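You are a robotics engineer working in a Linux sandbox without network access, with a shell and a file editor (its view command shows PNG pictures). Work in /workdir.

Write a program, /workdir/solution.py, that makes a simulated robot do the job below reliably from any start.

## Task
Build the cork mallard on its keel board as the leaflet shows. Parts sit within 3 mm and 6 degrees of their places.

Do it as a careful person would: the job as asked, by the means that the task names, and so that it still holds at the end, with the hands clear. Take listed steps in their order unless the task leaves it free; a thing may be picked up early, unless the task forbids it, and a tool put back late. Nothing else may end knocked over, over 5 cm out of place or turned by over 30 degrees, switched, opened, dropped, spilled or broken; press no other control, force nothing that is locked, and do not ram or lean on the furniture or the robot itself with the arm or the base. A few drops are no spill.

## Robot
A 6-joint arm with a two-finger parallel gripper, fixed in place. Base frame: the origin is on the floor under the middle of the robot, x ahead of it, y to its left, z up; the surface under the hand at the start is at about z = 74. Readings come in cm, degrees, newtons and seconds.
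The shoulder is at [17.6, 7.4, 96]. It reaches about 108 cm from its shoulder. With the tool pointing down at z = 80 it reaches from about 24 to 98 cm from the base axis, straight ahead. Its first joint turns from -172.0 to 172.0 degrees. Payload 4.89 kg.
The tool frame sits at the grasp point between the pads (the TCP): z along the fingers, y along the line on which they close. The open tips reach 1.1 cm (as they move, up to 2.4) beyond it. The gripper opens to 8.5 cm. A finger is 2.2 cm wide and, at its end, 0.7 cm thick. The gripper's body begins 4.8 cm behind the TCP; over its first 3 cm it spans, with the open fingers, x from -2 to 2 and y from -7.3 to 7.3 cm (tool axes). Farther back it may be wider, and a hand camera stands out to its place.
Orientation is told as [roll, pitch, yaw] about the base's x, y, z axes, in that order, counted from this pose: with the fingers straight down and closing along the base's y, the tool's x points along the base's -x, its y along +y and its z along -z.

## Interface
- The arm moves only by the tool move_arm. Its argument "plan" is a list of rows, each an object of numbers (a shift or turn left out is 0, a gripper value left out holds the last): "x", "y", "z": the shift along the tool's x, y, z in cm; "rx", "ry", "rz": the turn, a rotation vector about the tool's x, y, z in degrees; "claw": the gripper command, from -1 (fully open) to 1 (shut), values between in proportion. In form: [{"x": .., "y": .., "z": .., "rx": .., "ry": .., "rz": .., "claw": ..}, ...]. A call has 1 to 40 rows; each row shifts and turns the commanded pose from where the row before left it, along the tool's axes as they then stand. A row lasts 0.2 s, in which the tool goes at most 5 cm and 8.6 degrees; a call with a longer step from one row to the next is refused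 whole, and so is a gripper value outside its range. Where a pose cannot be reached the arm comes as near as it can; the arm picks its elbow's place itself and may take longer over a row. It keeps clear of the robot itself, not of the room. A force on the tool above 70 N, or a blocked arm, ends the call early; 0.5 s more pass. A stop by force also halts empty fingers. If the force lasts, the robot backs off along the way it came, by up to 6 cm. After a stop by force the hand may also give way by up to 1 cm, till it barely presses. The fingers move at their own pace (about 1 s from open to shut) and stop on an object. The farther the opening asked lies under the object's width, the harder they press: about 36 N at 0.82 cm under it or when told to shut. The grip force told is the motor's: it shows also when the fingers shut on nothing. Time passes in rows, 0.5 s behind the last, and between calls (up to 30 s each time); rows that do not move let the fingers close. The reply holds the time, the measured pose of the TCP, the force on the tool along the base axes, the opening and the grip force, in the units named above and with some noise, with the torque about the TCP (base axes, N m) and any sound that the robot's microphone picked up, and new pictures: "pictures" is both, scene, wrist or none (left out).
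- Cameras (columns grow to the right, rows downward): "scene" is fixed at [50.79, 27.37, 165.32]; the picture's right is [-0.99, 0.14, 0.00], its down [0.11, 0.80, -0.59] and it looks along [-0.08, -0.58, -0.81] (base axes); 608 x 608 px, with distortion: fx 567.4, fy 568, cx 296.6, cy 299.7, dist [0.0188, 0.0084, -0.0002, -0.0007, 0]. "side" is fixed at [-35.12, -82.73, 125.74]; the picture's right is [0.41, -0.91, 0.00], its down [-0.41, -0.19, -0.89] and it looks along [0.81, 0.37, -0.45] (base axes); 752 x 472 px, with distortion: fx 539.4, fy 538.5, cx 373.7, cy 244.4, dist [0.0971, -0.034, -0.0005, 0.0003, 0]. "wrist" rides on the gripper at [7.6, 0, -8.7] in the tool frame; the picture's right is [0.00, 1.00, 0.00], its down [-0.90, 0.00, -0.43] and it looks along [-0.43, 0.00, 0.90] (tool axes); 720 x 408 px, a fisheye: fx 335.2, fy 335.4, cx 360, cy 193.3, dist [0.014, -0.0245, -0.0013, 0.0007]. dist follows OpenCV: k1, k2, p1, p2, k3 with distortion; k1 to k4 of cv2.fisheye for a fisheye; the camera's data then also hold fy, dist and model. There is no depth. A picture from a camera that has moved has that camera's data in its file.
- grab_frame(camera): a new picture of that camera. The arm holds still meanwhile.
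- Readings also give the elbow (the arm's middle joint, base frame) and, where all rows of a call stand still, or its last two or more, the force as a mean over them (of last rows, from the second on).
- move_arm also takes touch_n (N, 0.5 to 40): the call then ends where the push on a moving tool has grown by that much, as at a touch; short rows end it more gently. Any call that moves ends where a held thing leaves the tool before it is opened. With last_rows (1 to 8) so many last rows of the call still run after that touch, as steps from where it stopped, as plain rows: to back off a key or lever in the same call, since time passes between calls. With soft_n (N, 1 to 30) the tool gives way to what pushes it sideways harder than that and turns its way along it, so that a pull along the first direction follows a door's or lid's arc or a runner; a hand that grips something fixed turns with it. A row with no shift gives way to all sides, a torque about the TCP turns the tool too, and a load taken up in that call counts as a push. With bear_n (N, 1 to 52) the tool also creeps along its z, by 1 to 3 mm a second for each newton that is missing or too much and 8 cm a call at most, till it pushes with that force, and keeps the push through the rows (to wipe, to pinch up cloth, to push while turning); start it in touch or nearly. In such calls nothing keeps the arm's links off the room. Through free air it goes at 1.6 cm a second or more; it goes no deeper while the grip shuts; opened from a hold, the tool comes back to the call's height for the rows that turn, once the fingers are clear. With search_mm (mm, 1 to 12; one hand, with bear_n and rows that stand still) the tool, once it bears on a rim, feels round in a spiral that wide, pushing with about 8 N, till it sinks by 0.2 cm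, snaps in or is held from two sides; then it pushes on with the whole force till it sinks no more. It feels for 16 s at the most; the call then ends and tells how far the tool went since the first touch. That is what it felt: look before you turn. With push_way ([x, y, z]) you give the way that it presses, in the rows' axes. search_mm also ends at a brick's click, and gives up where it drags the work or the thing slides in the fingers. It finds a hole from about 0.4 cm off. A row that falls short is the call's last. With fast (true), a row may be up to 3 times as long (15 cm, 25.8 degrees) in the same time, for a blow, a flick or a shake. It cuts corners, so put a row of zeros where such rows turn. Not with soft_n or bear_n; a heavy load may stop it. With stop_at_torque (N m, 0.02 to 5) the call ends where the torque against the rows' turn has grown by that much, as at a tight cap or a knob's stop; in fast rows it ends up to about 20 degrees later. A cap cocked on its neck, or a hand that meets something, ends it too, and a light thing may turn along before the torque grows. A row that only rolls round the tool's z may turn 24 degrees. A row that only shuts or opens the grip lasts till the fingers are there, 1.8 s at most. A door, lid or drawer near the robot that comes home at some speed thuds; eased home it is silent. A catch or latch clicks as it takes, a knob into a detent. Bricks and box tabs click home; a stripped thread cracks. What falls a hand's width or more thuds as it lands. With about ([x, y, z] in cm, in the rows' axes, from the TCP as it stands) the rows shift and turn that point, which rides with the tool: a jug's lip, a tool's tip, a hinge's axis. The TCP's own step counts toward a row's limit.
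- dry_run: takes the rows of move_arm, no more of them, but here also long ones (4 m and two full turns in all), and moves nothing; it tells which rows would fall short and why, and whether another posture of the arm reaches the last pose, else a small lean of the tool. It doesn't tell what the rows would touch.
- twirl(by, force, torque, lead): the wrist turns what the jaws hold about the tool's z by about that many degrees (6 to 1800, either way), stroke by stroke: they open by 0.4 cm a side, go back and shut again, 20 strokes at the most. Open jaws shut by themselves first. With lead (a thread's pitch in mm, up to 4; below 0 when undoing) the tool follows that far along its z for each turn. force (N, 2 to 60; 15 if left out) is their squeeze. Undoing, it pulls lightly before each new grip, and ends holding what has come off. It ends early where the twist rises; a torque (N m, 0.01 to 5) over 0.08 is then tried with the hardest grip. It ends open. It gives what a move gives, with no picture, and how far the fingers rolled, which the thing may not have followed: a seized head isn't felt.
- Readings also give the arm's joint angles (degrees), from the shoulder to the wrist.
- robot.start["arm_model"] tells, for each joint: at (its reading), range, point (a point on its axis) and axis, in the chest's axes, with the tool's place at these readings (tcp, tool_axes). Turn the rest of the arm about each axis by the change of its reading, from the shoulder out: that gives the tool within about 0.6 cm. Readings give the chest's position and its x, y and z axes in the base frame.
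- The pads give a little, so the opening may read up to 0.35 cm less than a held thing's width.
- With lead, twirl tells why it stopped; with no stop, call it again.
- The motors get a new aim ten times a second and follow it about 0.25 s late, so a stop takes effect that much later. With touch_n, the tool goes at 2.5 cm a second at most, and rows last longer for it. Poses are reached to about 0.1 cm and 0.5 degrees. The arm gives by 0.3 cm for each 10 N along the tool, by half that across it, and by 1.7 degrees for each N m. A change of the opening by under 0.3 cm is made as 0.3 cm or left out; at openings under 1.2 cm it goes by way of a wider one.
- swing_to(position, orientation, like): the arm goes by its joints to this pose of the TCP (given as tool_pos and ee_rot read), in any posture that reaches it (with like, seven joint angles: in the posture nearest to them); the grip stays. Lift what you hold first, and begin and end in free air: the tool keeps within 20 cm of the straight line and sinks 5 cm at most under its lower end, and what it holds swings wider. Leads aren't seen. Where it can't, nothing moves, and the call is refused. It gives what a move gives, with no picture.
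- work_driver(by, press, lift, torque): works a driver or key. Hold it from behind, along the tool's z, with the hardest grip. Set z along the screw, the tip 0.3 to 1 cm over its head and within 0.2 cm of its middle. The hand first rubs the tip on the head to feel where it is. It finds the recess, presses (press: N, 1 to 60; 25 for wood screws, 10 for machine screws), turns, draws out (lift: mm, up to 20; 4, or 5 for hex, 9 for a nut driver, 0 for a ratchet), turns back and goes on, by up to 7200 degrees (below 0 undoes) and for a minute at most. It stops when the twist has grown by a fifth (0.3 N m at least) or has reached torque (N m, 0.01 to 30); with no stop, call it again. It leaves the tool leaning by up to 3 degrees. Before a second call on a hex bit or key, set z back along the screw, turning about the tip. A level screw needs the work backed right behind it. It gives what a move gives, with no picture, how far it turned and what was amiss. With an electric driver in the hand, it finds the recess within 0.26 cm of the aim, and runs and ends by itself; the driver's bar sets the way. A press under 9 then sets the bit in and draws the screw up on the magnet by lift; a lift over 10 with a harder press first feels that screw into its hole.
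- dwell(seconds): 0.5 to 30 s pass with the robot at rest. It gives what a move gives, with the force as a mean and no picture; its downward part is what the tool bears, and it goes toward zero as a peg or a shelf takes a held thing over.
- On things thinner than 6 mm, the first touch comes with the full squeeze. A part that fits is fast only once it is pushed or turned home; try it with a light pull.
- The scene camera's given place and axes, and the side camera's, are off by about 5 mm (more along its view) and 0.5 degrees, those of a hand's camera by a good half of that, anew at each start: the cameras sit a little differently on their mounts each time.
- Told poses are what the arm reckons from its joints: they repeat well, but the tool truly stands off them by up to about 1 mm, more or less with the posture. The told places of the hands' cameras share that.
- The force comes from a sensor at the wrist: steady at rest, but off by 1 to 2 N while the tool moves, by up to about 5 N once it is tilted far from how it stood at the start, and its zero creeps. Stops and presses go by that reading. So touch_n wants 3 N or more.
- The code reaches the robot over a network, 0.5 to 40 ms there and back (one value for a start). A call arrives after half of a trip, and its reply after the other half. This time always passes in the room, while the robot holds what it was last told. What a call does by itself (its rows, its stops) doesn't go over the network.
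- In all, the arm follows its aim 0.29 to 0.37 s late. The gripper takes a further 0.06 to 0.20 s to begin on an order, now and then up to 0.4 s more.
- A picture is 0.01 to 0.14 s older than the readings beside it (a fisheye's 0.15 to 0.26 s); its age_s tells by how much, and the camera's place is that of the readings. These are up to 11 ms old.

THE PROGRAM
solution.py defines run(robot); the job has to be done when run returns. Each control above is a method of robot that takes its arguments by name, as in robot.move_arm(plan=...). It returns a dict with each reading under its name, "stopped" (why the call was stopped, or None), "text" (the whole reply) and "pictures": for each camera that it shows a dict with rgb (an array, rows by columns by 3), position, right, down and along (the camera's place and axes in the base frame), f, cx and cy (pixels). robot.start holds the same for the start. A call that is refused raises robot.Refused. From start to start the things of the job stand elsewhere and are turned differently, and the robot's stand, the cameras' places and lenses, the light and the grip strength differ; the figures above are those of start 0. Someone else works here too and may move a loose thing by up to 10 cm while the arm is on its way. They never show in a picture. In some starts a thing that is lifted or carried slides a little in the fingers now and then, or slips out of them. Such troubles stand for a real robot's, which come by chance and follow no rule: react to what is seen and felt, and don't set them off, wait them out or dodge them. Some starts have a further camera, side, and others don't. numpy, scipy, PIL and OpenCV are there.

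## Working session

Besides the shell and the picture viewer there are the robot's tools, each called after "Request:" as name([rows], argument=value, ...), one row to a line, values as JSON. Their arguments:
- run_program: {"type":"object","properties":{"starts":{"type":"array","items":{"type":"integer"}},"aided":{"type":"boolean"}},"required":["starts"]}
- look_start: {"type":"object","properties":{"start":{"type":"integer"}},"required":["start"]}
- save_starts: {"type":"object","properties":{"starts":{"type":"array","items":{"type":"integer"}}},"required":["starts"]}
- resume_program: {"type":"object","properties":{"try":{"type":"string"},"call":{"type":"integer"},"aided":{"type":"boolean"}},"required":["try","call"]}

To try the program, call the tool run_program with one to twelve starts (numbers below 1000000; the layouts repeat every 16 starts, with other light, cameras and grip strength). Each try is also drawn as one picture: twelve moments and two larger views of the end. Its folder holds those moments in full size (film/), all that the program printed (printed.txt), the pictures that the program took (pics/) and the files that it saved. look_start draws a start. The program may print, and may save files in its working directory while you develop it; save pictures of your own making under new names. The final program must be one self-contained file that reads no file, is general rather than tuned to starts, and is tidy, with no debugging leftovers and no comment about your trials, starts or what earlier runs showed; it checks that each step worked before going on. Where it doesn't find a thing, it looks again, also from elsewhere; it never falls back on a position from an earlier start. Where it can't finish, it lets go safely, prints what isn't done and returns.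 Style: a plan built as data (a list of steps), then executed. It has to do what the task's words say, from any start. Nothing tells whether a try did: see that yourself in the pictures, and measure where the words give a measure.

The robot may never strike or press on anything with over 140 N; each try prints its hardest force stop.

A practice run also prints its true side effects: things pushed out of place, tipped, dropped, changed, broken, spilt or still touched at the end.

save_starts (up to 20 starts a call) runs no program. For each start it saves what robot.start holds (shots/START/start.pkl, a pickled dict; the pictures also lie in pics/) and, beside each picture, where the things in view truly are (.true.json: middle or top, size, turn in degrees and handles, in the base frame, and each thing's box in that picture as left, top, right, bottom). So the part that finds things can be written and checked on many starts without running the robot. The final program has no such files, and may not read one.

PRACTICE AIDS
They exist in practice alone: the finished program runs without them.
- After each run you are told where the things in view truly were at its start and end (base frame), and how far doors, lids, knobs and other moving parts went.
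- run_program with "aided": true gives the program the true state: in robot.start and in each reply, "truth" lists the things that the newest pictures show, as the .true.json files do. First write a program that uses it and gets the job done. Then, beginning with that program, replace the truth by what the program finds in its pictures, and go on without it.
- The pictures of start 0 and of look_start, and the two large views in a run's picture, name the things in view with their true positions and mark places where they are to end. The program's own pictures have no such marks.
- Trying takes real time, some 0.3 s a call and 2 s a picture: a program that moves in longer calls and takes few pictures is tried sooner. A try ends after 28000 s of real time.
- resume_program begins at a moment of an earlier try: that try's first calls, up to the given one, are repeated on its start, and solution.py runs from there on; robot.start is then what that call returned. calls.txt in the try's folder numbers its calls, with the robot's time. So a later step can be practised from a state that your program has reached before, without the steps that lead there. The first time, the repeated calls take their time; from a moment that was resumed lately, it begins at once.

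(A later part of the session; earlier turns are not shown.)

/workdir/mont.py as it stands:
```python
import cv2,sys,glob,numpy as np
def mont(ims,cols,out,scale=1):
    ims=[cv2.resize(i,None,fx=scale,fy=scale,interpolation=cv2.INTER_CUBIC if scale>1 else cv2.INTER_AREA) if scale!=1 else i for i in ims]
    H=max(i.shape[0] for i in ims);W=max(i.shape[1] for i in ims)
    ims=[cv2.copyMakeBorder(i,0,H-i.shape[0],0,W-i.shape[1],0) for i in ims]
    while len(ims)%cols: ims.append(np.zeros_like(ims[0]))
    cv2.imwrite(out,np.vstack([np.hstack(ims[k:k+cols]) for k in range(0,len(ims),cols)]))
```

```bash
cd /workdir && cat src/d_find.py src/g_plan.py src/h_choose.py
```

```text
# ---------------------------------------------------------------- finding things

CELL = 0.75
MAP = np.stack(np.meshgrid(*[np.arange(-125, 125, CELL)] * 2, indexing="ij"), -1)


def distances_from(cells):
    return cv2.distanceTransform((~cells).astype(np.uint8), cv2.DIST_L2, 5) * CELL


def map_index(points):
    index = np.round((points[..., :2] - MAP[0, 0]) / CELL).astype(int)
    return tuple(np.moveaxis(np.clip(index, 0, len(MAP) - 1), -1, 0))


def cells_of(points):
    cells = np.zeros(MAP.shape[:2], bool)
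    cells[map_index(points)] = True
    return cells


def cells_near(point, radius):
    return np.linalg.norm(MAP - point[:2], axis=-1) < radius


def higher_than(thing, others):
    return [other for other in others if other.heights.max() > thing.heights.max()]


class Sight:
    """The colours of a view, less what the hand and the screening things hide."""

    def __init__(self, view, mount, screens):
        self.view = view
        self.eye = view.camera(mount)[:3, 3]
        self.to_camera = inverse(view.camera(mount))
        self.ceiling = np.zeros(view.labels.shape, np.float32)
        bodies = [apply(thing.place, solid.skin) for thing in screens for solid in thing.kind.shape.solids]
        bodies += [apply(view.tool, solid.skin) for solid in view.hand]
        for body in sorted(bodies, key=lambda points: points[:, 2].max()):
            self.ceiling[view.region(apply(self.to_camera, body))] = body[:, 2].max()

    def labels_at(self, points):
        index = self.view.index(apply(self.to_camera, points))
        return np.where(points[..., 2] > self.ceiling[index], self.view.labels[index], UNSEEN)


class Finder:
    """Seeks things in a set of views: by their colours first, then by their edges."""

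    def __init__(self, views, mount, screens=()):
        self.views, self.mount, self.screens = views, mount, screens
        self.sights = [Sight(view, mount, screens) for view in views]
        self.chance = np.random.default_rng(0)

    def colour_map(self, colour, cells, z):
        """For the given cells of the map, in what share of the views that colour shows there at height z."""
        labels = np.array([sight.labels_at(at_height(MAP[cells], z)) for sight in self.sights])
        shares = np.zeros(cells.shape, np.float32)
        shares[cells] = likeness(colour)[labels].sum(0) / np.maximum((labels != UNSEEN).sum(0), 1)
        return shares

    def table_cells(self, z):
        """The cells of the map that lie on the table top."""
        blue = (self.colour_map("table", np.ones(MAP.shape[:2], bool), z) > 0.6).astype(np.uint8)
        blue = cv2.morphologyEx(blue, cv2.MORPH_OPEN, np.ones((3, 3)))
        count, patches, sizes, _ = cv2.connectedComponentsWithStats(blue)
        cells = np.zeros_like(blue)
        if count > 1:
            largest = patches == 1 + sizes[1:, cv2.CC_STAT_AREA].argmax()
            cv2.fillConvexPoly(cells, cv2.convexHull(cv2.findNonZero(largest.astype(np.uint8))), 1)
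        return cells > 0

    def colour_fit(self, kind, places):
        """For each place, how well the part shows in its colours there with other colours round it."""
        shape, count = kind.shape, len(kind.marks)
        marks, corners = apply_each(places, kind.marks), apply_each(places, shape.corners)
        right, seen, spilt, beside = np.zeros((4, len(places)))
        for sight in self.sights:
            labels = sight.labels_at(marks)
            right += kind.credits[np.arange(count), labels].sum(1)
            seen += (labels != UNSEEN).sum(1)
            line = unit(marks.mean(1) - sight.eye)
            sideways = unit(np.cross(line, EX))
            ways = circle(1, count=14) @ np.stack([sideways, np.cross(line, sideways)], 1)
            outmost = np.take_along_axis(corners, (ways @ np.swapaxes(corners, 1, 2)).argmax(2)[..., None], 1)
            labels = sight.labels_at(outmost + (0.35 + 0.04 * shape.radius) * ways)
            spilt += kind.credits[0, labels].sum(1)
            beside += (labels != UNSEEN).sum(1)
        return right / np.maximum(seen + 2, 0.75 * count) * (1 - 0.7 * (spilt + 0.5) / (beside + 1))

    def seeds(self, kind, cells, level):
        """Spots at that level where the part's main colour gathers."""
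        size = int(min((kind.shape.high - kind.shape.low)[:2]) / CELL) | 1
        shares = cv2.blur(self.colour_map(next(iter(kind.colours)), cells, level + kind.marks[:, 2].mean()
                                          - kind.shape.low[2]), (size, size))
        stride = 1 + size // 9
        shares, spots = (shares * cells)[::stride, ::stride].ravel(), MAP[::stride, ::stride].reshape(-1, 2)
        best = np.argsort(-shares)[:900]
        return at_height(spots[best[shares[best] > 0.25]], level)

    def climb(self, kind, places):
        """Nudge the places, keeping the best each time, till the colours fit."""
        scale = np.array([1, 1, 0, 0, 0, 0]) * (0.35 + 0.05 * kind.shape.radius) + (0, 0, 0, 0, 0, 7)
        for share in (1.0, 1.0, 0.8, 0.6, 0.4, 0.25):
            copies = np.repeat(places, 10, 0)
            nudges = self.chance.normal(size=(len(copies), 6)) * scale * share
            places = np.concatenate([places, kind.nudged(copies, nudges)])
            places = places[np.argsort(-self.colour_fit(kind, places))[:8]]
        return places[0]

    def refine(self, kind, place, spread, **options):
        """The thing as its edges put it, moving from 'place' about its middle."""
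        rough = Thing(kind, place)
        fit = fit_shape(kind.shape, place, self.views, self.mount, spread, pose(rough.middle),
                        higher_than(rough, self.screens), **options)
        return Thing(kind, fit.place, fit.score * float(self.colour_fit(kind, fit.place[None])[0]) ** 0.5)

    def at_seat(self, kind, seat):
        """The part as it shows at its seat: lying level there, unless the pictures clearly tell otherwise."""
        level = self.refine(kind, seat, (0.15, 0.15, 0, 0, 0, 2))
        free = self.refine(kind, level.place, (0.3, 0.3, 0.3, 2, 2, 3))
        return level if level.quality > 0.75 * free.quality else free

    def search(self, kind, level, cells, most=3):
        """The likeliest finds of a kind standing upright at that level within those cells of the map, best first."""
        seeds = self.seeds(kind, cells, level)
        if not len(seeds):
            return []
        places = pose(seeds) @ (spins(range(0, 360, 15)) @ kind.rests[0])[:, None]
        if len(seeds) > 250:
            best = np.argsort(-np.max([self.colour_fit(kind, row) for row in places[::3]], 0))[:250]
            seeds, places = seeds[best], places[:, best]
        scores = np.array([self.colour_fit(kind, row) for row in places])
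        floor = max(0.2, 0.55 * scores.max())
        finds = []
        while len(finds) < most and scores.max() > floor:
            near = np.linalg.norm(seeds - seeds[scores.max(0).argmax()], axis=1) < 1.5 + 0.4 * kind.shape.radius
            start = self.climb(kind, places[:, near].reshape(-1, 4, 4)[np.argsort(-scores[:, near].ravel())[:16]])
            trials = kind.nudged(start, np.outer(kind.doubts, (0, 0, 0, 0, 0, 1)))
            finds.append(best_first([self.refine(kind, trial, (1, 1, 0, 0, 0, 8)) for trial in trials])[0])
            scores[:, near] = 0
        return best_first(finds)


# ---------------------------------------------------------------- the plan

class Hole(NamedTuple):
    """A hole (or tenon) of a part, and the distance from the seat at which it meets its pin (or socket)."""
    at: tuple
    mouth: float


class Step(NamedTuple):
    """Fit a part: its seat on an earlier part, the way it goes there, and its holes in the order that they engage."""
    kind: Kind
    onto: Kind
    seat: tuple
    way: np.ndarray
    holes: list


def onto_pins(kind, x, z, *pins):
    return Step(kind, KEEL, (x, 0, z), -EZ, [Hole((pin_x - x, 0, 0), top - z) for pin_x, top in pins])


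POST, DOWEL, NOTCH = (POST_X, POST_TOP), (DOWEL_X, DOWEL_TOP), (DOWEL_X - 2.5, 5.23)
PLAN = [
    onto_pins(WEIGHT, PEG_XS[0], 0, (PEG_XS[0], PEG_TOP)),
    onto_pins(WEIGHT, PEG_XS[1], 0, (PEG_XS[1], PEG_TOP)),
    onto_pins(TAN_RING, 0, 0, POST, DOWEL),
    onto_pins(DARK_RING, 0, 1.75, POST, DOWEL),
    onto_pins(NOTCHED_RING, 0, 3.48, POST, DOWEL),
    onto_pins(TAIL, DOWEL_X, 4.18, DOWEL, NOTCH),
    onto_pins(BACK, 0, 5.17, POST, DOWEL),
    onto_pins(COLLAR, POST_X, 6.05, POST),
    onto_pins(HEAD, POST_X, 6.96, POST),
    Step(BILL, HEAD, (3.42, 0, 2.57), -EX, [Hole((-1.5, 0, 0.876), 1.5)]),
]


# ---------------------------------------------------------------- choosing grips and places to set things down

GRIP_PLAY = 1.6  # how much wider than a part the fingers open to take it
RELEASE_PLAY = 1.0
APPROACH = 4.0
LOOK_BACK = 6.0  # how far behind a grip the hand stands to look at the part
HOVER = 1.3  # how far before its first pin a part is held and measured
MOST_LEAN = 56.0


class Grasp(NamedTuple):
    tool: np.ndarray
    load: Load
    cost: float


class Landing(NamedTuple):
    """How to let go of a part: the tool's pose, and where and in which of its rests the part will then lie."""
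    tool: np.ndarray
    place: np.ndarray
    rest: int
    cost: float


class Push(NamedTuple):
    """The first and the last pose of a push with the shut fingers."""
    first: np.ndarray
    last: np.ndarray
    cost: float


def grasps_of(part, grips, table, pitches, rolls=(0,), slides=(0,)):
    """The ways to take the part that keep the hand off the table; the more natural ones cost less."""
    turn, pitch, roll, slide, share = np.array(list(itertools.product(
        part.kind.turns, pitches, rolls, slides, (1, 0.6)))).T
    found = []
    for number, grip in enumerate(grips):
        reach = np.column_stack([slide, 0 * slide, share * grip.depth - tip_reach(grip.width)])
        tools = part.place @ spins(turn) @ grip.frame @ spins(pitch, EY) @ spins(roll, EX) @ pose(reach)
        lean = angle_between(tools[:, :3, 2], -EZ)
        costs = lean / 15 + np.minimum(np.abs(pitch), 20) / 30 + np.abs(roll) / 4 + 3 * np.abs(slide) + 3 * (1 - share)
        costs += 4 * np.abs(tools[:, 2, 1]) + 0.25 * min(number, 3)
        lowest = np.minimum(lowest_of_hand(tools, grip.width), lowest_of_hand(tools, grip.width + GRIP_PLAY))
        lift = np.maximum(table + grip.clearance - lowest, 0)
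        tools, costs = pose(np.outer(lift, EZ)) @ tools, costs + 5 * lift
        usable = (lean < MOST_LEAN) & (lift < np.minimum(0.8, 0.1 + lean / 60))
        found += [Grasp(tool, Load(part, inverse(tool) @ part.place, grip.width, depth), cost)
                  for tool, depth, cost in zip(tools[usable], share[usable] * grip.depth, costs[usable])]
    return found


def landings_of(load):
    """The ways to set the load down over the origin, the best first: upright, or else more so than it lay."""
    kind, tool = load.part.kind, inverse(load.hold)
    found = []
    for number, rest in enumerate(kind.rests):
        tilt, to_plumb = angle_between(rest[:3, 2], EZ), turn_between((rest @ tool)[:3, 2], -EZ)
        corners, centroid = apply(rest, kind.shape.corners), apply(rest, kind.shape.centroid)
        most = kind.rights_from if tilt < 1 else min(kind.rights_from, 20)
        for slant in np.unique(np.minimum(np.linspace(0, most, 5), norm(to_plumb))):
            lean = norm(to_plumb) - slant
            tipping = pose(turn=slant * unit(to_plumb))
            heel = corners[(corners @ tipping[2, :3]).argmin()]
            overhang = apply(tipping, centroid - heel)
            falls_back = slant == 0 or overhang @ np.cross(EZ, unit(to_plumb)) > 0.1 * overhang[2]
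            if lean > MOST_LEAN + 8 or not falls_back:
                continue
            held = shifted(tipping @ rest @ tool, heel * (1, 1, 0) - apply(tipping, heel))
            drop = max(0.15 - lowest_of_hand(held, load.width + RELEASE_PLAY), 0)
            cost = lean / 15 + max(lean - 50, 0) / 10 + slant / 12 + 3 * drop
            if tilt > 1:
                cost += 2 + tilt / 10 + 6 * (tilt > load.part.tilt - 25)
            if drop < 0.8:
                found.append(Landing(shifted(held, drop * EZ), rest, number, cost))
    return sorted(found, key=lambda landing: landing.cost)


def fetches_of(part, table):
    """The ways to take the part so as to move it; those that let it be set more upright cost less."""
    def clear(load):
        return gap_to_boxes(hand_boxes(load.width + RELEASE_PLAY), apply(load.hold, part.kind.shape.skin))

    grips = [*part.kind.grips, *part.kind.spare_grips]
    return [grasp._replace(cost=grasp.cost + landings[0].cost)
            for grasp in grasps_of(part, grips, table, range(-180, 180, 9), rolls=(0, -8, 8, -15, 15))
            if clear(grasp.load) and (landings := landings_of(grasp.load))]


@cache
def best_fetch(kind, rest):
    """The best way to take a part that lies in that rest with nothing round it, or None."""
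    return min(fetches_of(Thing(kind, kind.rests[rest]), 0.0), key=lambda grasp: grasp.cost, default=None)


def leeway(kind):
    """How far the hand draws back from a part that may fall over onto it."""
    return max(kind.shape.radius, LOOK_BACK)


def cheapest(options, added_cost):
    """The option that costs least with the added cost; None if that is endless."""
    best, least = None, np.inf
    for option in sorted(options, key=lambda option: option.cost):
        if option.cost >= least:
            break
        cost = option.cost + added_cost(option)
        if cost < least:
            best, least = option, cost
    return best


class Chooser:
    """Weighs the ways to handle the part of a step, with the things as they now lie."""

    def __init__(self, arm, bench, step, movable, failed):
        """The hand may touch the 'movable' things; 'failed' lists its poses that came to nothing."""
        self.arm, self.bench, self.step, self.failed = arm, bench, step, failed
        self.room = Room(arm, bench, movable)

    @cached_property
    def free(self):
        """For each cell of the map, how far it is from other things and from the table's rim."""
        return np.minimum(distances_from(cells_of(self.room.points)), distances_from(~self.bench.cells) - 2)

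    def repeats(self, tool):
        return sum(norm(other[:3, 3] - tool[:3, 3]) < 1.2 and norm(turn_of(inverse(other) @ tool)) < 20
                   for other in self.failed)

    def least_gap(self, tools, opening):
        """The hand's room at these poses; below zero if one is out of reach."""
        if not all(self.arm.reaches(tool) for tool in tools):
            return -1.0
        return min(self.room.gap(tool, opening) for tool in tools)

    def taking_cost(self, grasp):
        tools = [backed_off(grasp.tool, distance) for distance in (0, 2, APPROACH, LOOK_BACK)]
        gap = self.least_gap(tools, grasp.load.width + GRIP_PLAY)
        if gap < 0.05:
            return np.inf
        return 4 * max(0.7 - gap, 0) + 2 * self.repeats(grasp.tool) + self.arm.turning(grasp.tool) / 1800

    def seats(self, load):
        """The seats at which the load, held as it is, can be fitted."""
        for seat in self.bench.seats(self.step):
            tool = seat @ inverse(load.hold)
            hover = shifted(tool, -(self.step.holes[0].mouth + HOVER) * seat[:3, :3] @ self.step.way)
            if (angle_between(tool[:3, 2], -EZ) < 30
                    and self.least_gap([tool, hover, backed_off(tool, 2)], load.width + RELEASE_PLAY) > 0.05):
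                yield seat

    def can_fit(self, load):
        return any(True for _ in self.seats(load))

    def best_seat(self, load):
        """The seat at which the fingers close across the duck and the camera sees the load best, or None."""
        def cost(seat):
            tool = seat @ inverse(load.hold)
            hidden = self.bench.hidden(apply(seat, load.part.kind.marks), apply(tool, HAND_CAMERA))
            return abs(tool[:3, 1] @ self.bench.built[0].place[:3, 0]) + 3 * hidden + self.arm.turning(tool) / 1800

        return min(self.seats(load), key=cost, default=None)

    def fitting_grasp(self, part):
        """A grasp by which the part can be taken from where it lies and fitted, or None."""
        def added_cost(grasp):
            cost = self.taking_cost(grasp)
            return cost if cost < np.inf and self.can_fit(grasp.load) else np.inf

        grasps = grasps_of(part, part.kind.grips, self.bench.top, (0, -8, 8, -16, 16), slides=(0, -0.5, 0.5))
        return cheapest(grasps, added_cost)

    def fetching_grasp(self, part):
        """A grasp by which the part can be moved and set more upright, or None."""
        return cheapest(fetches_of(part, self.bench.top), self.taking_cost)

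    def tipping_push(self, part):
        """A push after which a part that lies upside down on its ridge can be fetched, or None."""
        pushes = []
        for lever, change in part.kind.levers if part.tilt > 165 else ():
            if grasp := self.fetching_grasp(Thing(part.kind, part.place @ change)):
                ends = [apply(place, lever) + tip_reach(0) * EZ for place in (part.place, part.place @ change)]
                pushes += [Push(*[hand_at(*end, heading) for end in ends], grasp.cost) for heading in range(0, 360, 45)]
        return cheapest(pushes, self.pushing_cost)

    def sliding_push(self, part):
        """A push along the table that brings a hemmed-in part into the open, or None."""
        top, skin, pushes = self.bench.top, apply(part.place, part.kind.shape.skin), []
        for frame in flat(*part.middle[:2], top, 0) @ spins(range(0, 360, 15)):
            way = frame[:3, 0]
            crowding = np.maximum(3 - self.free[map_index(skin + np.outer(range(21), way)[:, None])], 0).mean(1)
            length, rear = crowding.argmin(), apply(inverse(frame), skin)[:, 0].min()
            if length and crowding[:length].max() < crowding[0] + 0.1 and part.heights.min() < top + 0.5:
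                for lean, heading in itertools.product((0, -20, 20, -35, 35), range(0, 360, 90)):
                    first = frame @ pose((rear - 1.8) * EX, lean * EX) @ hand_at(0, 0, tip_reach(0), heading)
                    first = shifted(first, (top + 0.25 - lowest_of_hand(first, 0)) * EZ)
                    cost = length / 10 + 5 * crowding[length] + abs(lean) / 15
                    pushes.append(Push(first, shifted(first, (length + 1) * way), cost))
        return cheapest(pushes, self.pushing_cost)

    def pushing_cost(self, push):
        tools = [backed_off(push.first, APPROACH), push.first, *self.arm.between(push.first, push.last, 2.0)]
        if self.least_gap(tools, 0) < 0.3:
            return np.inf
        return self.arm.turning(push.first) / 1800 + 2 * self.repeats(push.first)

    def landing(self, load):
        """Where and how to set the load down: on a free patch of the table, with room for the next grasp."""
        kind, free = load.part.kind, self.free
        spots = at_height(MAP[::4, ::4][free[::4, ::4] > 3], self.bench.top)
        distances = np.linalg.norm(spots - self.arm.aim[:3, 3], axis=1)
        options = []
        for landing in landings_of(load)[:4]:
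            for spin in spins(range(0, 360, 30)):
                outline = apply(spin @ landing.place, np.concatenate([kind.shape.corners, kind.marks]))
                gaps = free[map_index(spots[:, None] + outline)].min(1)
                turning = abs(wrap(yaw_of(spin @ landing.tool) - yaw_of(self.arm.aim)))
                costs = landing.cost + distances / 40 + np.maximum(6 - gaps, 0) / 3 + turning / 900
                options += [Landing(frame @ landing.tool, frame @ landing.place, landing.rest, cost)
                            for frame, cost in zip(pose(spots[gaps > 1.5]) @ spin, costs[gaps > 1.5])]

        def has_room(landing):
            tools = [landing.tool, shifted(landing.tool, APPROACH * EZ), backed_off(landing.tool, leeway(kind))]
            return (self.arm.spare(landing.tool) > 5 and not self.repeats(landing.tool)
                    and self.least_gap(tools, load.width + GRIP_PLAY) > 1)

        def serves(landing):
            if landing.rest == 0:
                return self.fitting_grasp(Thing(kind, landing.place))
            fetch = best_fetch(kind, landing.rest)
            return fetch and self.taking_cost(fetch._replace(tool=landing.place @ inverse(fetch.load.hold))) < 1

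        roomy = list(itertools.islice(filter(has_room, sorted(options, key=lambda landing: landing.cost)), 60))
        return next(itertools.chain(filter(serves, roomy), roomy), None)
```

```bash
cd /workdir && cat dev.py drop.py h1.py t18.py mk.sh rep2.py; cat src/e_arm.py
```

```text
# ======== development logging
import time as _time, pickle as _pickle
np.set_printoptions(suppress=True, linewidth=220, precision=2)
_T0 = _time.process_time()
import builtins as _builtins
def print(*a):
    with open('log.txt', 'a') as f: _builtins.print(*a, file=f)
    if str(a[0]).startswith(('Not fitted', 'The mallard')): _builtins.print(*a)
def _P(T): return f'{np.round(T[:3,3],2)} {np.round(turn_of(T),1)}'
def _overlay(name, view, mount, things, screens=()):
    im = np.ascontiguousarray(np.clip(view.rgb, 0, 255).astype(np.uint8)[:, :, ::-1])
    S = 1.5
    im = cv2.resize(im, None, fx=S, fy=S, interpolation=cv2.INTER_CUBIC)
    for t in things:
        m = match_edges(view, mount, t.kind.shape, t.place, 3, screens)
        if m is None: continue
        for q, o, w in zip(m.pixels - m.offset[:, None] * m.outward, m.offset, m.weight):
            col = (0, 0, 255) if w < .1 else (0, 255, 0) if abs(o) < .7 else (255, 0, 255)
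            cv2.circle(im, tuple(np.round(((q + .5) * S - .5) * 16).astype(int)), 16, col, -1, cv2.LINE_AA, 4)
    _overlay.n += 1
    cv2.putText(im, f'{_overlay.n} {name}', (150, 30), 0, .9, (0, 255, 255), 2)
    cv2.imwrite(f'o{_overlay.n:03d}.jpg', im, [cv2.IMWRITE_JPEG_QUALITY, 85])
    return _overlay.n
_overlay.n = 0
_state = {}
_follow = Arm.follow
def follow(self, poses, **options):
    ok = _follow(self, poses, **options)
    o = self.reading
    want = poses[-1]
    if 'pictures' not in options or not ok:
        _state['calls'] = _state.get('calls', 0)
        print(f"      m{len(poses):3d} t{o['clock']:.0f} {o['tool_pos']} {o['ee_rot']} d{self.tool[:3,3]-want[:3,3]} {np.round(turn_of(self.tool@inverse(want)),1)} F{np.asarray(o.get('mean force', o['contact_force']), float)} w{o['gripper_width']}",
              options or '', (o['stopped'] or '')[:60], [l for l in o['text'].split('\n') if l.startswith('heard')] or '')
    if abs(self.roll(self.tool) - o['joint angles'][6]) > 3: print('      !! roll', self.roll(self.tool), o['joint angles'])
    return ok
Arm.follow = follow
_view = Arm.view
def view(self):
    v = _view(self); _state['view'] = v
    v.raw = {k: self.reading[k] for k in ('tool_pos', 'ee_rot', 'gripper_width', 'pictures')}
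    v.truth = self.reading.get('truth')
    return v
Arm.view = view
_search = Finder.search
def _desc(r): return [f'q{a.quality:.2f} {a.middle} yaw{yaw_of(a.place):.0f} tilt{a.tilt:.0f}' for a in r]
def search(self, kind, *a, **k):
    t = _time.process_time(); _state['quiet'] = True
    r = _search(self, kind, *a, **k); _state['quiet'] = False
    n = ''
    if r and len(self.views) == 1 and self.views[0].tool is not None:
        n = [_overlay(kind.name + ' search', v, self.mount, r[:1]) for v in self.views]
    print(f'    {"search" if len(self.views) == 1 else "  stock"} {kind.name} views={len(self.views)} {_time.process_time()-t:.1f}s', _desc(r), n)
    return r
Finder.search = search
_hunt = Hunt.search
def hunt(self, cells, guess=None):
    t = _time.process_time()
    r = _hunt(self, cells, guess)
    n = [_overlay(self.kind.name + ' hunt', v, self.mount, r[:1], self.known) for v in self.views]
    _state['free'] = _state.get('free', 0) + 1
    b = self.bench
    _pickle.dump(dict(kind=self.kind.name, views=[v.raw for v in self.views], truth=[v.truth for v in self.views], mount=self.mount, top=b.top, cells=np.packbits(cells), table=np.packbits(b.cells),
                      guess=guess and guess.place, standing=[(t.kind.name, t.place) for t in b.standing], loose=[(t.kind.name, t.place, t.quality) for t in b.loose]), open(f"free{_state['free']:02d}.pkl", 'wb'))
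    u = []
    for a in r:
        if all(mismatch(self.kind, a.place, o.place) > 1 for o in u): u.append(a)
    print(f"    HUNT{_state['free']} {self.kind.name} {_time.process_time()-t:.1f}s low{r[0].heights.min()-b.top:.1f}", _desc(u[:2]), f'o{n[0]}')
    return r
Hunt.search = hunt
_refine = Finder.refine
def refine(self, kind, place, spread, **options):
    r = _refine(self, kind, place, spread, **options)
    if not _state.get('quiet'):
        n = _overlay(kind.name + ' refine', self.views[0], self.mount, [r], higher_than(r, self.screens))
        step = _state.get('step'); b = _state['builder']
        ref = b.nearest_seat(r, step) if step and step.kind is kind else place
        print(f'    refine {kind.name} q{r.quality:.2f} colour{self.colour_fit(kind, r.place[None])[0]:.2f} mid{(r.middle-apply(ref,kind.shape.middle))@ref[:3,:3]} {_P(inverse(ref) @ r.place)} o{n}')
    return r
Finder.refine = refine
_fit_shape = fit_shape
def fit_shape(*a, **k):
    f = _fit_shape(*a, **k); _state.setdefault('scores', []).append(f.score)
    if k.get('mount_spread'): print('    keel', _P(f.place), round(f.score, 2), f.mount)
    return f
def _held_log(name):
    inner = getattr(Builder, name)
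    def outer(self, *a):
        before = self.load.hold; _state['scores'] = []
        try: inner(self, *a)
        finally:
            if self.load and _state['scores']:
                held = Thing(self.load.part.kind, self.held @ self.load.bias)
                n = _overlay(held.kind.name + ' held', _state['view'], self.mount, [held], higher_than(held, self.bench.built))
                seat = self.nearest_seat(held, _state['step']); sc = _state['scores']
                piv = pose((0, 0, tip_reach(self.load.width) - self.load.depth))
                print(f"    {name[:5]} s{sc[0]:.2f}/{max(sc):.2f} change {_P(inverse(piv) @ self.load.hold @ inverse(before) @ piv)}",
                      'seat ' + _P(inverse(seat) @ self.held) if norm(held.middle - seat[:3, 3]) < 14 and name[0] == 'm' else 'bias ' + _P(self.load.bias), f'o{n}')
    setattr(Builder, name, outer)
_held_log('measure_load'); _held_log('gauge_load')
_fit = Builder.fit
def _ahead(self, step):
    _state['step'] = step
    return _plan_ahead(self, step)
_plan_ahead = Builder.plan_ahead; Builder.plan_ahead = _ahead
def fit(self, step):
    _state['step'] = step
    print(f'== {step.kind.name} cpu {_time.process_time()-_T0:.0f}')
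    return _fit(self, step)
Builder.fit = fit
def _traced(cls, name):
    inner = getattr(cls, name)
    def outer(self, *a, **k):
        t = _time.process_time(); r = inner(self, *a, **k)
        t = _time.process_time() - t
        if name.endswith('grasp') and not _state.get('landing') or name == 'landing':
            print(f'    {name} {t:.1f}s', r and f'cost{r.cost:.2f} lean{angle_between(r.tool[:3,2],-EZ):.0f} {r.tool[:3,3]}', r and name != 'landing' and 'grip ' + _P(inverse(r.load.hold) @ DOWN) or '')
        return r
    setattr(cls, name, outer)
for _n in ('fitting_grasp', 'fetching_grasp'): _traced(Chooser, _n)
_landing = Chooser.landing
def landing(self, load):
    _state['landing'] = True
    try: return _landing(self, load)
    finally: _state['landing'] = False
Chooser.landing = landing; _traced(Chooser, 'landing')
_init = Builder.__init__
def init(self, *a):
    _init(self, *a); _state['builder'] = self
Builder.__init__ = init
_run = run
def run(robot):
    _run(robot)
    b = _state['builder']
    if len(b.bench.built) > 1:
        K = b.bench.built[1].place
        print('KEEL', *np.round([*K[:3, 3], yaw_of(K)], 2), 'clock', b.arm.reading['clock'], 'cpu', round(_time.process_time() - _T0))


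# ======== practice only: let parts go on the way, to rehearse the recoveries
import inspect as _inspect
_travel = Worker.travel
_dropped = {}
def travel(self, target):
    if self.load and _inspect.stack()[1].function == 'insert':
        key = len(self.bench.built)
        rng = _state.setdefault('rng', np.random.default_rng(int(abs(self.robot.start['tool_pos'][0] * 100) + self.robot.start['pictures']['scene']['rgb'].sum() % 1000)))
        if _dropped.get(key, 0) < DROPS.get(self.load.part.kind.name, 0):
            _dropped[key] = _dropped.get(key, 0) + 1
            arm = self.arm
            stops = [arm.aim] + self.room().route(arm.aim, target, arm.opening, self.load, 3.0)
            poses = [t for a, b in zip(stops, stops[1:]) for t in arm.between(a, b, 3.0) + [b]]
            cut = int(rng.integers(int(len(poses) * EARLIEST), len(poses)))
            rows = (poses + [poses[-1]] * 3)[:cut + 2]
            if len(rows) > 40:
                arm.follow(rows[:-40]); rows = rows[-40:]; self.watch_load()
            path = [arm.aim] + rows
            steps = [inverse(a) @ b for a, b in zip(path, path[1:])]
            wide = float(np.clip(1 - 2 * (self.load.width + 1.0) / FULL_OPENING, -1, 1))
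            plan = [dict(zip(("x", "y", "z", "rx", "ry", "rz", "claw"), np.round([*s[:3, 3], *turn_of(s), wide if i >= len(steps) - 2 else 1], 5).tolist())) for i, s in enumerate(steps)]
            arm.read(self.robot.move_arm(plan=plan)); arm.aim = arm.tool; arm.claw = wide
            held = Thing(self.load.part.kind, path[-3] @ self.load.hold)
            print(f'DROP {held.kind.name} row {cut}/{len(poses)} at {held.middle} keel-frame {apply(inverse(self.bench.built[1].place), held.middle)}')
            arm.rest(); arm.set_opening(0)
            self.watch_load()
    return _travel(self, target)
Worker.travel = travel
DROPS = {k.kind.name: 1 for k in PLAN}
EARLIEST = 0.5
Builder.TRIES = 14
from load import *
ims=[]
for f in sys.argv[1:]:
    kind,V,mount,b,cells=load_free('runs/'+f+'.pkl')
    t=time.time();H=Hunt(kind,V,mount,b);t1=time.time()-t;r=H.search(cells)
    print(f,kind.name,f'{t1:.1f} {time.time()-t:.1f}s')
    for a in r[:4]:
        g,ar=H.evidence(a.place[None]);print(f'   q{a.quality:.2f} g{g[0]:.0f}/{ar[0]:.0f} {a.middle} yaw{yaw_of(a.place):.0f} tilt{a.tilt:.0f} low{a.heights.min()-b.top:.1f}')
    for v,g in zip(V,H.gains):
        ims+=[overlay(v,mount,r[:1],1,H.known),cv2.cvtColor(np.clip(128+127*g,0,255).astype(np.uint8),cv2.COLOR_GRAY2BGR)]
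mont(ims[:6],2,'v/m.png',1)
from load import *
import json,re
from PIL import Image
from t14 import pic
def scene(run):
    f=sorted(glob.glob(f'runs/{run}/pics/*_scene.json'))[-1]
    d=json.load(open(f)); d['rgb']=np.array(Image.open(f[:-4]+'png').convert('RGB')); return View(d)
def wrist(run,count=8):
    N=[int(f.split('/')[-1][:3]) for f in sorted(glob.glob(f'runs/{run}/pics/*_wrist.json'))][1:count+1]
    return [pic(run,n,0 if k==7 else 8.5) for k,n in enumerate(N)]
def truth(layout,name):
    for f in glob.glob(f'shots/{layout}/pics/*.true.json'):
        d=json.load(open(f)); d=d if isinstance(d,list) else d.get('things',d)
        for t in d:
            if t['name']==name: return t
RUNS=[os.path.basename(r) for r in sorted(glob.glob('runs/01[6-9]_*')+glob.glob('runs/02[2-9]_*')) if os.path.exists(r+'/pics/001_scene.json')]
seen=set(); RUNS=[r for r in RUNS if not (r.split('_')[1] in seen or seen.add(r.split('_')[1]))]
class W(Worker):
    def __init__(s): s.bench=Bench(PLAN); s.mount=np.zeros(6)
def miss(run,things):
    t=truth(int(run.split('start')[1])%16,'leaflet')
    if not things: return 'none'
    if t is None: return f'{things[0].middle[:2].round(1)}'
    return f"{norm(things[0].middle[:2]-t['centre'][:2]):5.1f}/{wrap(yaw_of(things[0].place)-t['yaw']):4.0f}"
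def one(run):
    w=W(); out=[]; S=scene(run)
    f=Finder([S],w.mount); cells=f.table_cells(74); w.place_leaflet([S],cells); out.append(miss(run,w.bench.leaflet))
    V=wrist(run); f=Finder(V[:3],w.mount); cells=f.table_cells(74); w.place_leaflet([S]+V[:3],cells); out.append(miss(run,w.bench.leaflet))
    w.place_leaflet([S]+V,cells); out.append(miss(run,w.bench.leaflet))
    q=Finder([S]+V,w.mount).refine(LEAFLET,w.bench.leaflet[0].place,(2,2,0,0,0,3)).quality if w.bench.leaflet else 0
    return run[4:].replace('start','')+' '+' '.join(out)+f' q{q:.2f}'
if __name__=='__main__':
    from multiprocessing import Pool
    R=Pool(2).map(one,RUNS)
    for a,b in zip(R[::2],R[1::2]+['']): print(f'{a:50s}|{b}')
#!/bin/sh
cd /workdir && cat src/[a-z]_*.py "$@" > solution.py && python -c "import solution" && wc -l solution.py
"""Compact story of a run: drops, hunts, grasps, troubles."""
import sys,glob,re
pat=sys.argv[1]
for d in sorted(glob.glob(f'/workdir/runs/{pat}' if 'start' in pat else f'/workdir/runs/{pat}_start*'),key=lambda d:int(d.split('start')[1])):
    print('#####',d.split('/')[-1]); last=[]
    for l in open(d+'/log.txt').read().split('\n'):
        if l.startswith('DROP'): l='DROP '+l[5:].split(' at ')[0]+' '+l.split('keel-frame')[1]
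        elif l.startswith('    HUNT'): l=re.sub(r' +',' ',l.replace("'","")); l='  '+re.sub(r' (ballast|cork|tan|dark|notched|tail|neck|mallard|bill)[a-z ]* [\d.]+s','',l); l=re.sub(r'(, q[\d.]+) \[[^\]]*\]',r'\1',l)
        elif l.startswith('    fetching') or l.startswith('    landing'): l='  '+re.sub(r' +',' ',l.split('[')[0])
        elif l.startswith((' ','==','KEEL')) or not l or l.endswith('slipped from the fingers') and last and last[-1].startswith('DROP') or 'laid ready' in l: continue
        elif l.endswith(': in its place'): l='OK '+l[:-14]
        last.append(l); print(l[:150])


# ---------------------------------------------------------------- the arm

def tool_pose(reading):
    result = pose(reading["tool_pos"])
    result[:3, :3] = Rotation.from_euler("xyz", reading["ee_rot"], degrees=True).as_matrix() @ DOWN[:3, :3]
    return result


def row_for(change, claw):
    numbers = np.round([*change[:3, 3], *turn_of(change), claw], 5).tolist()
    return dict(zip(("x", "y", "z", "rx", "ry", "rz", "claw"), numbers))


class Arm:
    """Knows the arm's build, keeps track of its commanded pose ('aim') and turns poses into rows."""

    def __init__(self, robot):
        self.robot = robot
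        model = robot.start["arm_model"]
        chest = np.asarray(robot.start["chest position"], float)
        points, axes = np.asarray(model["point"]) + chest, np.asarray(model["axis"])
        self.base = points[0]
        self.upper_arm, self.forearm = (norm(np.cross(points[b] - points[a], axes[1])) for a, b in ((1, 3), (3, 4)))
        self.offset = (points[6] - points[0]) @ axes[1]
        self.link = abs((points[6] - points[5]) @ axes[5])
        self.hand = (model["tcp"] + chest - points[5]) @ axes[6]
        self.roll_limit = model["range"][6][1] - 4
        self.claw = 1 - 2 * min(robot.start["gripper_width"] / FULL_OPENING, 1)
        self.read(robot.start)
        self.aim = self.tool

    def read(self, reading):
        self.reading = reading
        self.tool = tool_pose(reading)
        self.opening = reading["gripper_width"]

    def posture(self, tool):
        """For a tool pose: the wrist from the base, the first joint's angle, the elbow's axis, the wrist's link."""
        wrist = tool[:3, 3] - self.hand * tool[:3, 2] - self.base
        swing = np.arctan2(wrist[1], wrist[0]) - np.arcsin(min(self.offset / np.hypot(*wrist[:2]), 1))
        axis = np.array([-np.sin(swing), np.cos(swing), 0])
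        return wrist, np.degrees(swing), axis, unit(np.cross(axis, tool[:3, 2]))

    def spare(self, tool):
        """How much reach is left."""
        wrist, _, axis, link = self.posture(tool)
        return self.upper_arm + self.forearm - norm(np.cross(wrist + self.link * link, axis))

    def roll(self, tool):
        """The last joint's angle."""
        link = self.posture(tool)[3]
        return np.degrees(np.arctan2(-link @ tool[:3, 1], link @ tool[:3, 0]))

    def reaches(self, tool):
        return self.spare(tool) > 0.6 and abs(self.roll(tool)) < self.roll_limit

    def inward(self, tool, distance):
        return shifted(tool, distance * unit((self.base - tool[:3, 3]) * (1, 1, 0)))

    def within_reach(self, tool):
        """The pose, drawn toward the base as far as needed."""
        for _ in range(40):
            if self.spare(tool) > 0.6:
                break
            tool = self.inward(tool, 1)
        return tool

    def balls(self, tool):
        """The middles and radii of balls that hold the wrist and the forearm."""
        wrist, _, axis, link = self.posture(tool)
        bend = wrist + self.link * link
        end = bend - (bend @ axis) * axis
        cosine = min((end @ end + self.forearm ** 2 - self.upper_arm ** 2) / (2 * norm(end) * self.forearm), 1)
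        to_elbow = np.cross(unit(end), axis) * np.sqrt(1 - cosine ** 2) - unit(end) * cosine
        middles = [wrist, bend, (bend + end) / 2] + [end + length * to_elbow for length in (0, 8, 16, 24, 32)]
        return self.base + middles, np.array([7.3] * 4 + [6.2] * 4)

    def heading(self, tool):
        """The tool's heading, counted so that the last joint stays in its range between any two, and its lean."""
        lean = turn_between(-EZ, tool[:3, 2])
        rough = self.posture(tool)[1] - self.roll(tool)
        return rough + wrap(yaw_of(pose(turn=-lean) @ tool @ DOWN) - rough), lean

    def turning(self, tool):
        """How far the hand has to turn to get to that pose."""
        return abs(self.heading(tool)[0] - self.heading(self.aim)[0])

    def between(self, first, last, stride):
        """Poses on the straight way from the first (left out) to the last, a row apart."""
        start, end = (np.hstack([tool[:3, 3], *self.heading(tool)]) for tool in (first, last))
        change = end - start
        count = int(np.ceil(max(norm(change[:3]) / stride, (abs(change[3]) + norm(change[4:])) / 8.2, 1e-3)))
        rows = np.linspace(start, end, count + 1)[1:]
        return list(pose(rows[:, :3], rows[:, 4:]) @ spins(rows[:, 3]) @ DOWN)

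    def follow(self, poses, **options):
        """Go through the poses, a row each; False if the arm was stopped on the way."""
        for first in range(0, len(poses), 40):
            path = [self.aim] + poses[first:first + 40]
            rows = [row_for(inverse(before) @ after, self.claw) for before, after in itertools.pairwise(path)]
            self.read(self.robot.move_arm(plan=rows, **options))
            self.aim = path[-1]
            if self.reading["stopped"]:
                self.aim = self.tool
                if "row's line" in self.reading["stopped"]:
                    way = unit(path[-1][:3, 3] - path[0][:3, 3])
                    nearest = min(path, key=lambda tool: norm(tool[:3, 3] - self.tool[:3, 3]))
                    self.aim = shifted(nearest, way * ((self.tool[:3, 3] - nearest[:3, 3]) @ way))
                return False
        return True

    def move(self, *targets, stride=4.5, **options):
        """Go straight to each target in turn, halting at each; False if the arm was stopped on the way."""
        poses = []
        for first, last in itertools.pairwise((self.aim, *targets)):
            poses += self.between(first, last, stride) + [last]
        return self.follow(poses, **options)

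    def trim(self):
        """In free air, take the commanded pose to lie within the arm's usual error of the measured one."""
        shift, turn = self.tool[:3, 3] - self.aim[:3, 3], turn_of(self.tool @ inverse(self.aim))
        aim = pose(turn=turn - np.clip(turn, -0.45, 0.45)) @ self.aim
        aim[:3, 3] = self.aim[:3, 3] + shift - np.clip(shift, -0.12, 0.12)
        self.aim = aim

    def rest(self, **options):
        self.follow([self.aim] * 2, **options)

    def set_opening(self, opening):
        claw = float(np.clip(1 - 2 * opening / FULL_OPENING, -1, 1))
        if claw != self.claw:
            self.claw = claw
            self.rest()

    def view(self):
        """A new picture of the hand camera."""
        self.rest(pictures="wrist")
        return View(self.reading["pictures"]["wrist"], self.tool, self.opening)
```

```bash
cd /workdir && python rep2.py 027_start66 | head -60; cat load.py; time python h1.py 027_start66/free07 027_start66/free08
```

```text
##### 027_start66
DROP ballast weight row 16/33  [11.46 -3.35 11.99]
   HUNT1 low-0.2 [q0.79 [ 40.13 -57.76 75.49] yaw-146 tilt90, q0.79 yaw34 tilt90] o15
OK ballast weight
   HUNT2 low-0.1 [q0.88 [ 40.16 -57.79 75.56] yaw34 tilt90, q0.88 yaw-146 tilt90] o26
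   fetching_grasp 3.1s cost7.14 lean36 
   landing 0.9s cost4.15 lean31 
   HUNT3 low-0.2 [q0.86 [ 40.24 -59.43 74.6 ] yaw156 tilt3, q0.86 yaw46 tilt2] o33
DROP ballast weight row 22/24  [-2.6  -0.    6.49]
   HUNT4 low4.0 [q0.73 [ 58.49 -45.95 78.77] yaw167 tilt4, q0.72 yaw22 tilt5] o41
OK ballast weight
DROP tan cork ring row 14/23  [17.11 -6.04 12.21]
   HUNT5 low-0.2 [q0.83 [ 42.2 -57.54 76.85] yaw-83 tilt24, q0.40 yaw-83 tilt160] o49
   HUNT6 low-0.1 [q0.88 [ 42.25 -57.54 76.92] yaw-83 tilt25, q0.45 yaw-83 tilt18] o52
OK tan cork ring
DROP dark cork ring row 22/23  [ 0.2  -0.   10.73]
   HUNT7 low5.5 [q0.81 [ 56.61 -48.1 80.43] yaw-135 tilt179, q0.76 yaw-135 tilt0] o68
   HUNT8 low5.5 [q0.75 [ 56.6 -48.11 80.51] yaw-135 tilt179, q0.73 yaw-135 tilt0] o71
   fetching_grasp 2.9s cost17.16 lean45 
dark cork ring: it can't be made out in the fingers
   landing 0.3s cost12.09 lean60 
   HUNT9 low2.1 [q0.47 [ 96.62 -16.36 78.98] yaw-146 tilt160, q0.39 yaw-146 tilt18] o78
   HUNT10 low2.2 [q0.42 [ 96.68 -16.28 78.7 ] yaw-146 tilt18, q0.39 yaw-147 tilt161] o81
   HUNT11 low0.2 [q0.27 [ 96.59 -17.34 77.29] yaw32 tilt17, q0.26 yaw33 tilt5] o86
   HUNT12 low-0.3 [q0.30 [101.78 -14.16 76.09] yaw-151 tilt170, q0.29 yaw-152 tilt165] o91
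   HUNT13 low1.4 [q0.37 [ 96.92 -16.34 78.18] yaw-146 tilt18, q0.31 yaw-146 tilt162] o94
   HUNT14 low0.8 [q0.29 [ 96.59 -16.36 77.2 ] yaw-148 tilt170, q0.26 yaw33 tilt171] o99
   HUNT15 low-0.7 [q0.36 [102.41 -13.67 74.75] yaw-144 tilt176, q0.35 yaw-141 tilt171] o104
   HUNT16 low1.8 [q0.28 [ 94.48 -17.73 77.67] yaw35 tilt170, q0.25 yaw36 tilt169] o107
dark cork ring: it wasn't found where it seemed to be
   HUNT17 low0.3 [q0.31 [ 95.23 -16.91 77.52] yaw-144 tilt154, q0.25 yaw34 tilt18] o112
   HUNT18 low-0.0 [q0.30 [ 96.5 -16.59 76.66] yaw-148 tilt169, q0.28 yaw32 tilt154] o115
   HUNT19 low0.0 [q0.29 [ 96.5 -16.59 76.75] yaw-148 tilt169, q0.28 yaw-145 tilt5] o120
   HUNT20 low1.0 [q0.41 [ 98.38 -15.82 76.41] yaw-148 tilt175, q0.37 yaw-148 tilt4] o125
   HUNT21 low1.3 [q0.25 [ 98.26 -15.6 77.16] yaw-147 tilt171, q0.22 yaw-149 tilt10] o128
   HUNT22 low0.6 [q0.28 [ 96.58 -16.48 76.93] yaw-148 tilt171, q0.26 yaw39 tilt174] o133
   HUNT23 low0.9 [q0.41 [ 98.16 -15.56 77.63] yaw-143 tilt166, q0.38 yaw-148 tilt174] o138
   HUNT24 low1.0 [q0.30 [ 96.46 -16.71 77.87] yaw-148 tilt18, q0.30 yaw-146 tilt17] o141
dark cork ring: it wasn't found where it seemed to be
   HUNT25 low0.3 [q0.27 [ 96.57 -16.5 76.84] yaw-148 tilt170, q0.26 yaw34 tilt171] o146
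   HUNT26 low0.4 [q0.39 [ 98.84 -15.47 77.05] yaw-145 tilt166, q0.36 yaw-145 tilt11] o151
   HUNT27 low1.3 [q0.27 [ 98.27 -15.6 77.68] yaw-147 tilt165, q0.27 yaw-147 tilt17] o154
   HUNT28 low0.7 [q0.31 [ 96.65 -16.6 77.82] yaw-148 tilt160, q0.31 yaw-148 tilt18] o159
   HUNT29 low1.6 [q0.35 [ 96.6 -16.56 78.28] yaw-148 tilt161, q0.35 yaw-146 tilt18] o162
   HUNT30 low1.2 [q0.30 [ 96.59 -16.48 77.49] yaw-148 tilt168, q0.26 yaw-148 tilt8] o167
   HUNT31 low0.5 [q0.39 [ 98.55 -15.27 77.32] yaw-141 tilt168, q0.36 yaw-142 tilt13] o172
   HUNT32 low0.2 [q0.24 [ 96.71 -16.47 76.65] yaw37 tilt171, q0.23 yaw35 tilt10] o175
dark cork ring: it wasn't found where it seemed to be
   HUNT33 low1.5 [q0.30 [ 96.1 -16.95 78.31] yaw-147 tilt19, q0.28 yaw-148 tilt162] o180
   HUNT34 low1.9 [q0.38 [ 96.52 -16.5 78.53] yaw-147 tilt161, q0.36 yaw-147 tilt18] o183
   HUNT35 low0.6 [q0.28 [ 96.21 -16.82 76.27] yaw38 tilt176, q0.28 yaw-147 tilt170] o188
   HUNT36 low1.4 [q0.47 [ 97.25 -16.25 78.22] yaw-146 tilt18, q0.46 yaw-146 tilt162] o193
   HUNT37 low1.7 [q0.38 [ 97. -16.23 78.34] yaw-146 tilt18, q0.33 yaw-146 tilt160] o196
   HUNT38 low0.3 [q0.30 [ 96.55 -16.58 77.22] yaw-148 tilt165, q0.29 yaw-148 tilt17] o201
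   HUNT39 low-0.4 [q0.40 [100.39 -14.88 75.68] yaw-143 tilt174, q0.36 yaw-147 tilt6] o206
   HUNT40 low1.4 [q0.26 [ 96.37 -16.65 78.06] yaw-146 tilt18, q0.23 yaw-144 tilt161] o209
dark cork ring: it wasn't found where it seemed to be
   HUNT41 low0.7 [q0.26 [ 95.84 -17.15 76.88] yaw35 tilt170, q0.25 yaw-144 tilt167] o214
   HUNT42 low1.0 [q0.36 [ 98.33 -15.32 77.8 ] yaw-141 tilt13, q0.32 yaw-135 tilt165] o219
   HUNT43 low1.6 [q0.25 [ 97.99 -15.63 78.1 ] yaw-145 tilt17, q0.25 yaw-143 tilt172] o222
import glob,pickle,time,os,sys
os.environ.setdefault('OMP_NUM_THREADS','1');os.environ.setdefault('OPENBLAS_NUM_THREADS','1')
exec(compile(''.join(open(f).read() for f in sorted(glob.glob('/workdir/src/[a-z]_*.py'))),'/workdir/v/all.py','exec'))
open('/workdir/v/all.py','w').write(''.join(open(f).read() for f in sorted(glob.glob('/workdir/src/[a-z]_*.py'))))
from mont import mont
np.set_printoptions(suppress=True,linewidth=220,precision=2)
KINDS={k.name:k for k in (KEEL,WEIGHT,TAN_RING,DARK_RING,NOTCHED_RING,TAIL,BACK,COLLAR,HEAD,BILL,LEAFLET)}
OFF={'tail board':(3.15,0),'mallard head':(-.7,0),'bill':(-1.3,0),'keel board':(-.15,0),'leaflet':(0,-9.6),'tan cork ring':(-.1,0),'dark cork ring':(-.1,0),'notched cork ring':(-.1,0),'cork back':(-.1,0)}
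def true_things(lists):
    T={}
    for l in lists:
        for t in l: T[(t['name'],round(t['centre'][0]/2),round(t['centre'][1]/2))]=t
    out=[]
    for t in T.values():
        th=Thing(KINDS[t['name']],flat(*t['centre'][:2],78.2 if t['name']=='keel board' else 74,t['yaw'])@flat(*OFF.get(t['name'],(0,0)),0))
        if not any(o.kind is th.kind and norm(o.middle-th.middle)<1 for o in out): out.append(th)
    return out
def err(th,T):
    c=[t for t in T if t.kind is th.kind]
    if not c: return (99,0)
    t=min(c,key=lambda t:norm(t.middle-th.middle))
    per=360/len(th.kind.turns) if th.kind is not WEIGHT else 1e-3
    return round(norm(t.middle-th.middle),2),round((yaw_of(th.place)-yaw_of(t.place)+per/2)%per-per/2,1)
def wview(r): return View(r['pictures']['wrist'],tool_pose(r),r['gripper_width'])
def overlay(view,mount,things,S=2,screens=()):
    im=cv2.resize(np.clip(view.rgb,0,255).astype(np.uint8)[:,:,::-1],None,fx=S,fy=S,interpolation=cv2.INTER_CUBIC)
    for t in things:
        m=match_edges(view,mount,t.kind.shape,t.place,3,screens)
        if m is None: continue
        for q,o,w in zip(m.pixels-m.offset[:,None]*m.outward,m.offset,m.weight):
            col=(0,0,255) if w<.1 else (0,255,0) if abs(o)<.7 else (255,0,255)
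            cv2.circle(im,tuple(np.round(((q+.5)*S-.5)*16).astype(int)),int(9*S),col,-1,cv2.LINE_AA,4)
    return im
SHOW=np.array([(160,90,40),(255,0,255),(255,255,255),(170,230,255),(60,160,230),(20,50,110),(0,100,160),(0,0,0),(255,0,0),(0,200,0),(0,255,255),(90,90,90)],np.uint8)
def crop(view,mount,thing,things,r=45,S=3,sight=None):
    c=view.pixels(apply(inverse(view.camera(mount)),thing.middle)).astype(int)
    im=overlay(view,mount,things,S);lab=SHOW[view.labels]
    if sight is not None: lab=np.where(sight.ceiling[...,None]>0,lab//2,lab)
    lab=cv2.resize(lab,None,fx=S,fy=S,interpolation=cv2.INTER_NEAREST)
    return [cv2.getRectSubPix(i,(2*r*S,2*r*S),(float(c[0]*S),float(c[1]*S))) for i in (im,lab)]
ALLK={k.name:k for k in (*KINDS.values(),CRADLE,STAND)}
def load_free(path):
    d=pickle.load(open(path,'rb'))
    V=[wview(r) for r in d['views']]
    b=Bench(PLAN); b.top=d['top']
    un=lambda a:np.unpackbits(a)[:MAP.shape[0]*MAP.shape[1]].reshape(MAP.shape[:2])>0
    st=[Thing(ALLK[n],p) for n,p in d['standing']]
    b.leaflet=[t for t in st if t.kind is STAND]; b.built=[t for t in st if t.kind is not STAND]
    b.loose=[Thing(ALLK[n],p,q) for n,p,q in d['loose']]
    b.cells=un(d['table']) if 'table' in d else Finder(V,d['mount']).table_cells(b.top)
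    return KINDS[d['kind']],V,d['mount'],b,un(d['cells'])
027_start66/free07 dark cork ring 0.3 3.5s
   q0.80 g56/125 [ 56.61 -48.1   80.43] yaw-135 tilt179 low5.5
   q0.76 g60/128 [ 56.59 -48.08  80.66] yaw-135 tilt0 low5.8
   q0.63 g58/128 [ 56.78 -47.9   80.65] yaw-135 tilt2 low5.4
   q0.36 g39/120 [ 57.63 -47.13  80.56] yaw-136 tilt167 low3.5
027_start66/free08 dark cork ring 0.3 4.2s
   q0.75 g57/122 [ 56.61 -48.1   80.51] yaw-135 tilt179 low5.5
   q0.73 g62/127 [ 56.61 -48.07  80.69] yaw-135 tilt0 low5.8
   q0.29 g35/122 [ 54.48 -50.17  80.62] yaw45 tilt178 low5.4
   q0.28 g39/123 [ 56.88 -47.91  80.51] yaw42 tilt174 low4.4
real	0m8.694s
user	0m7.934s
sys	0m0.354s
```

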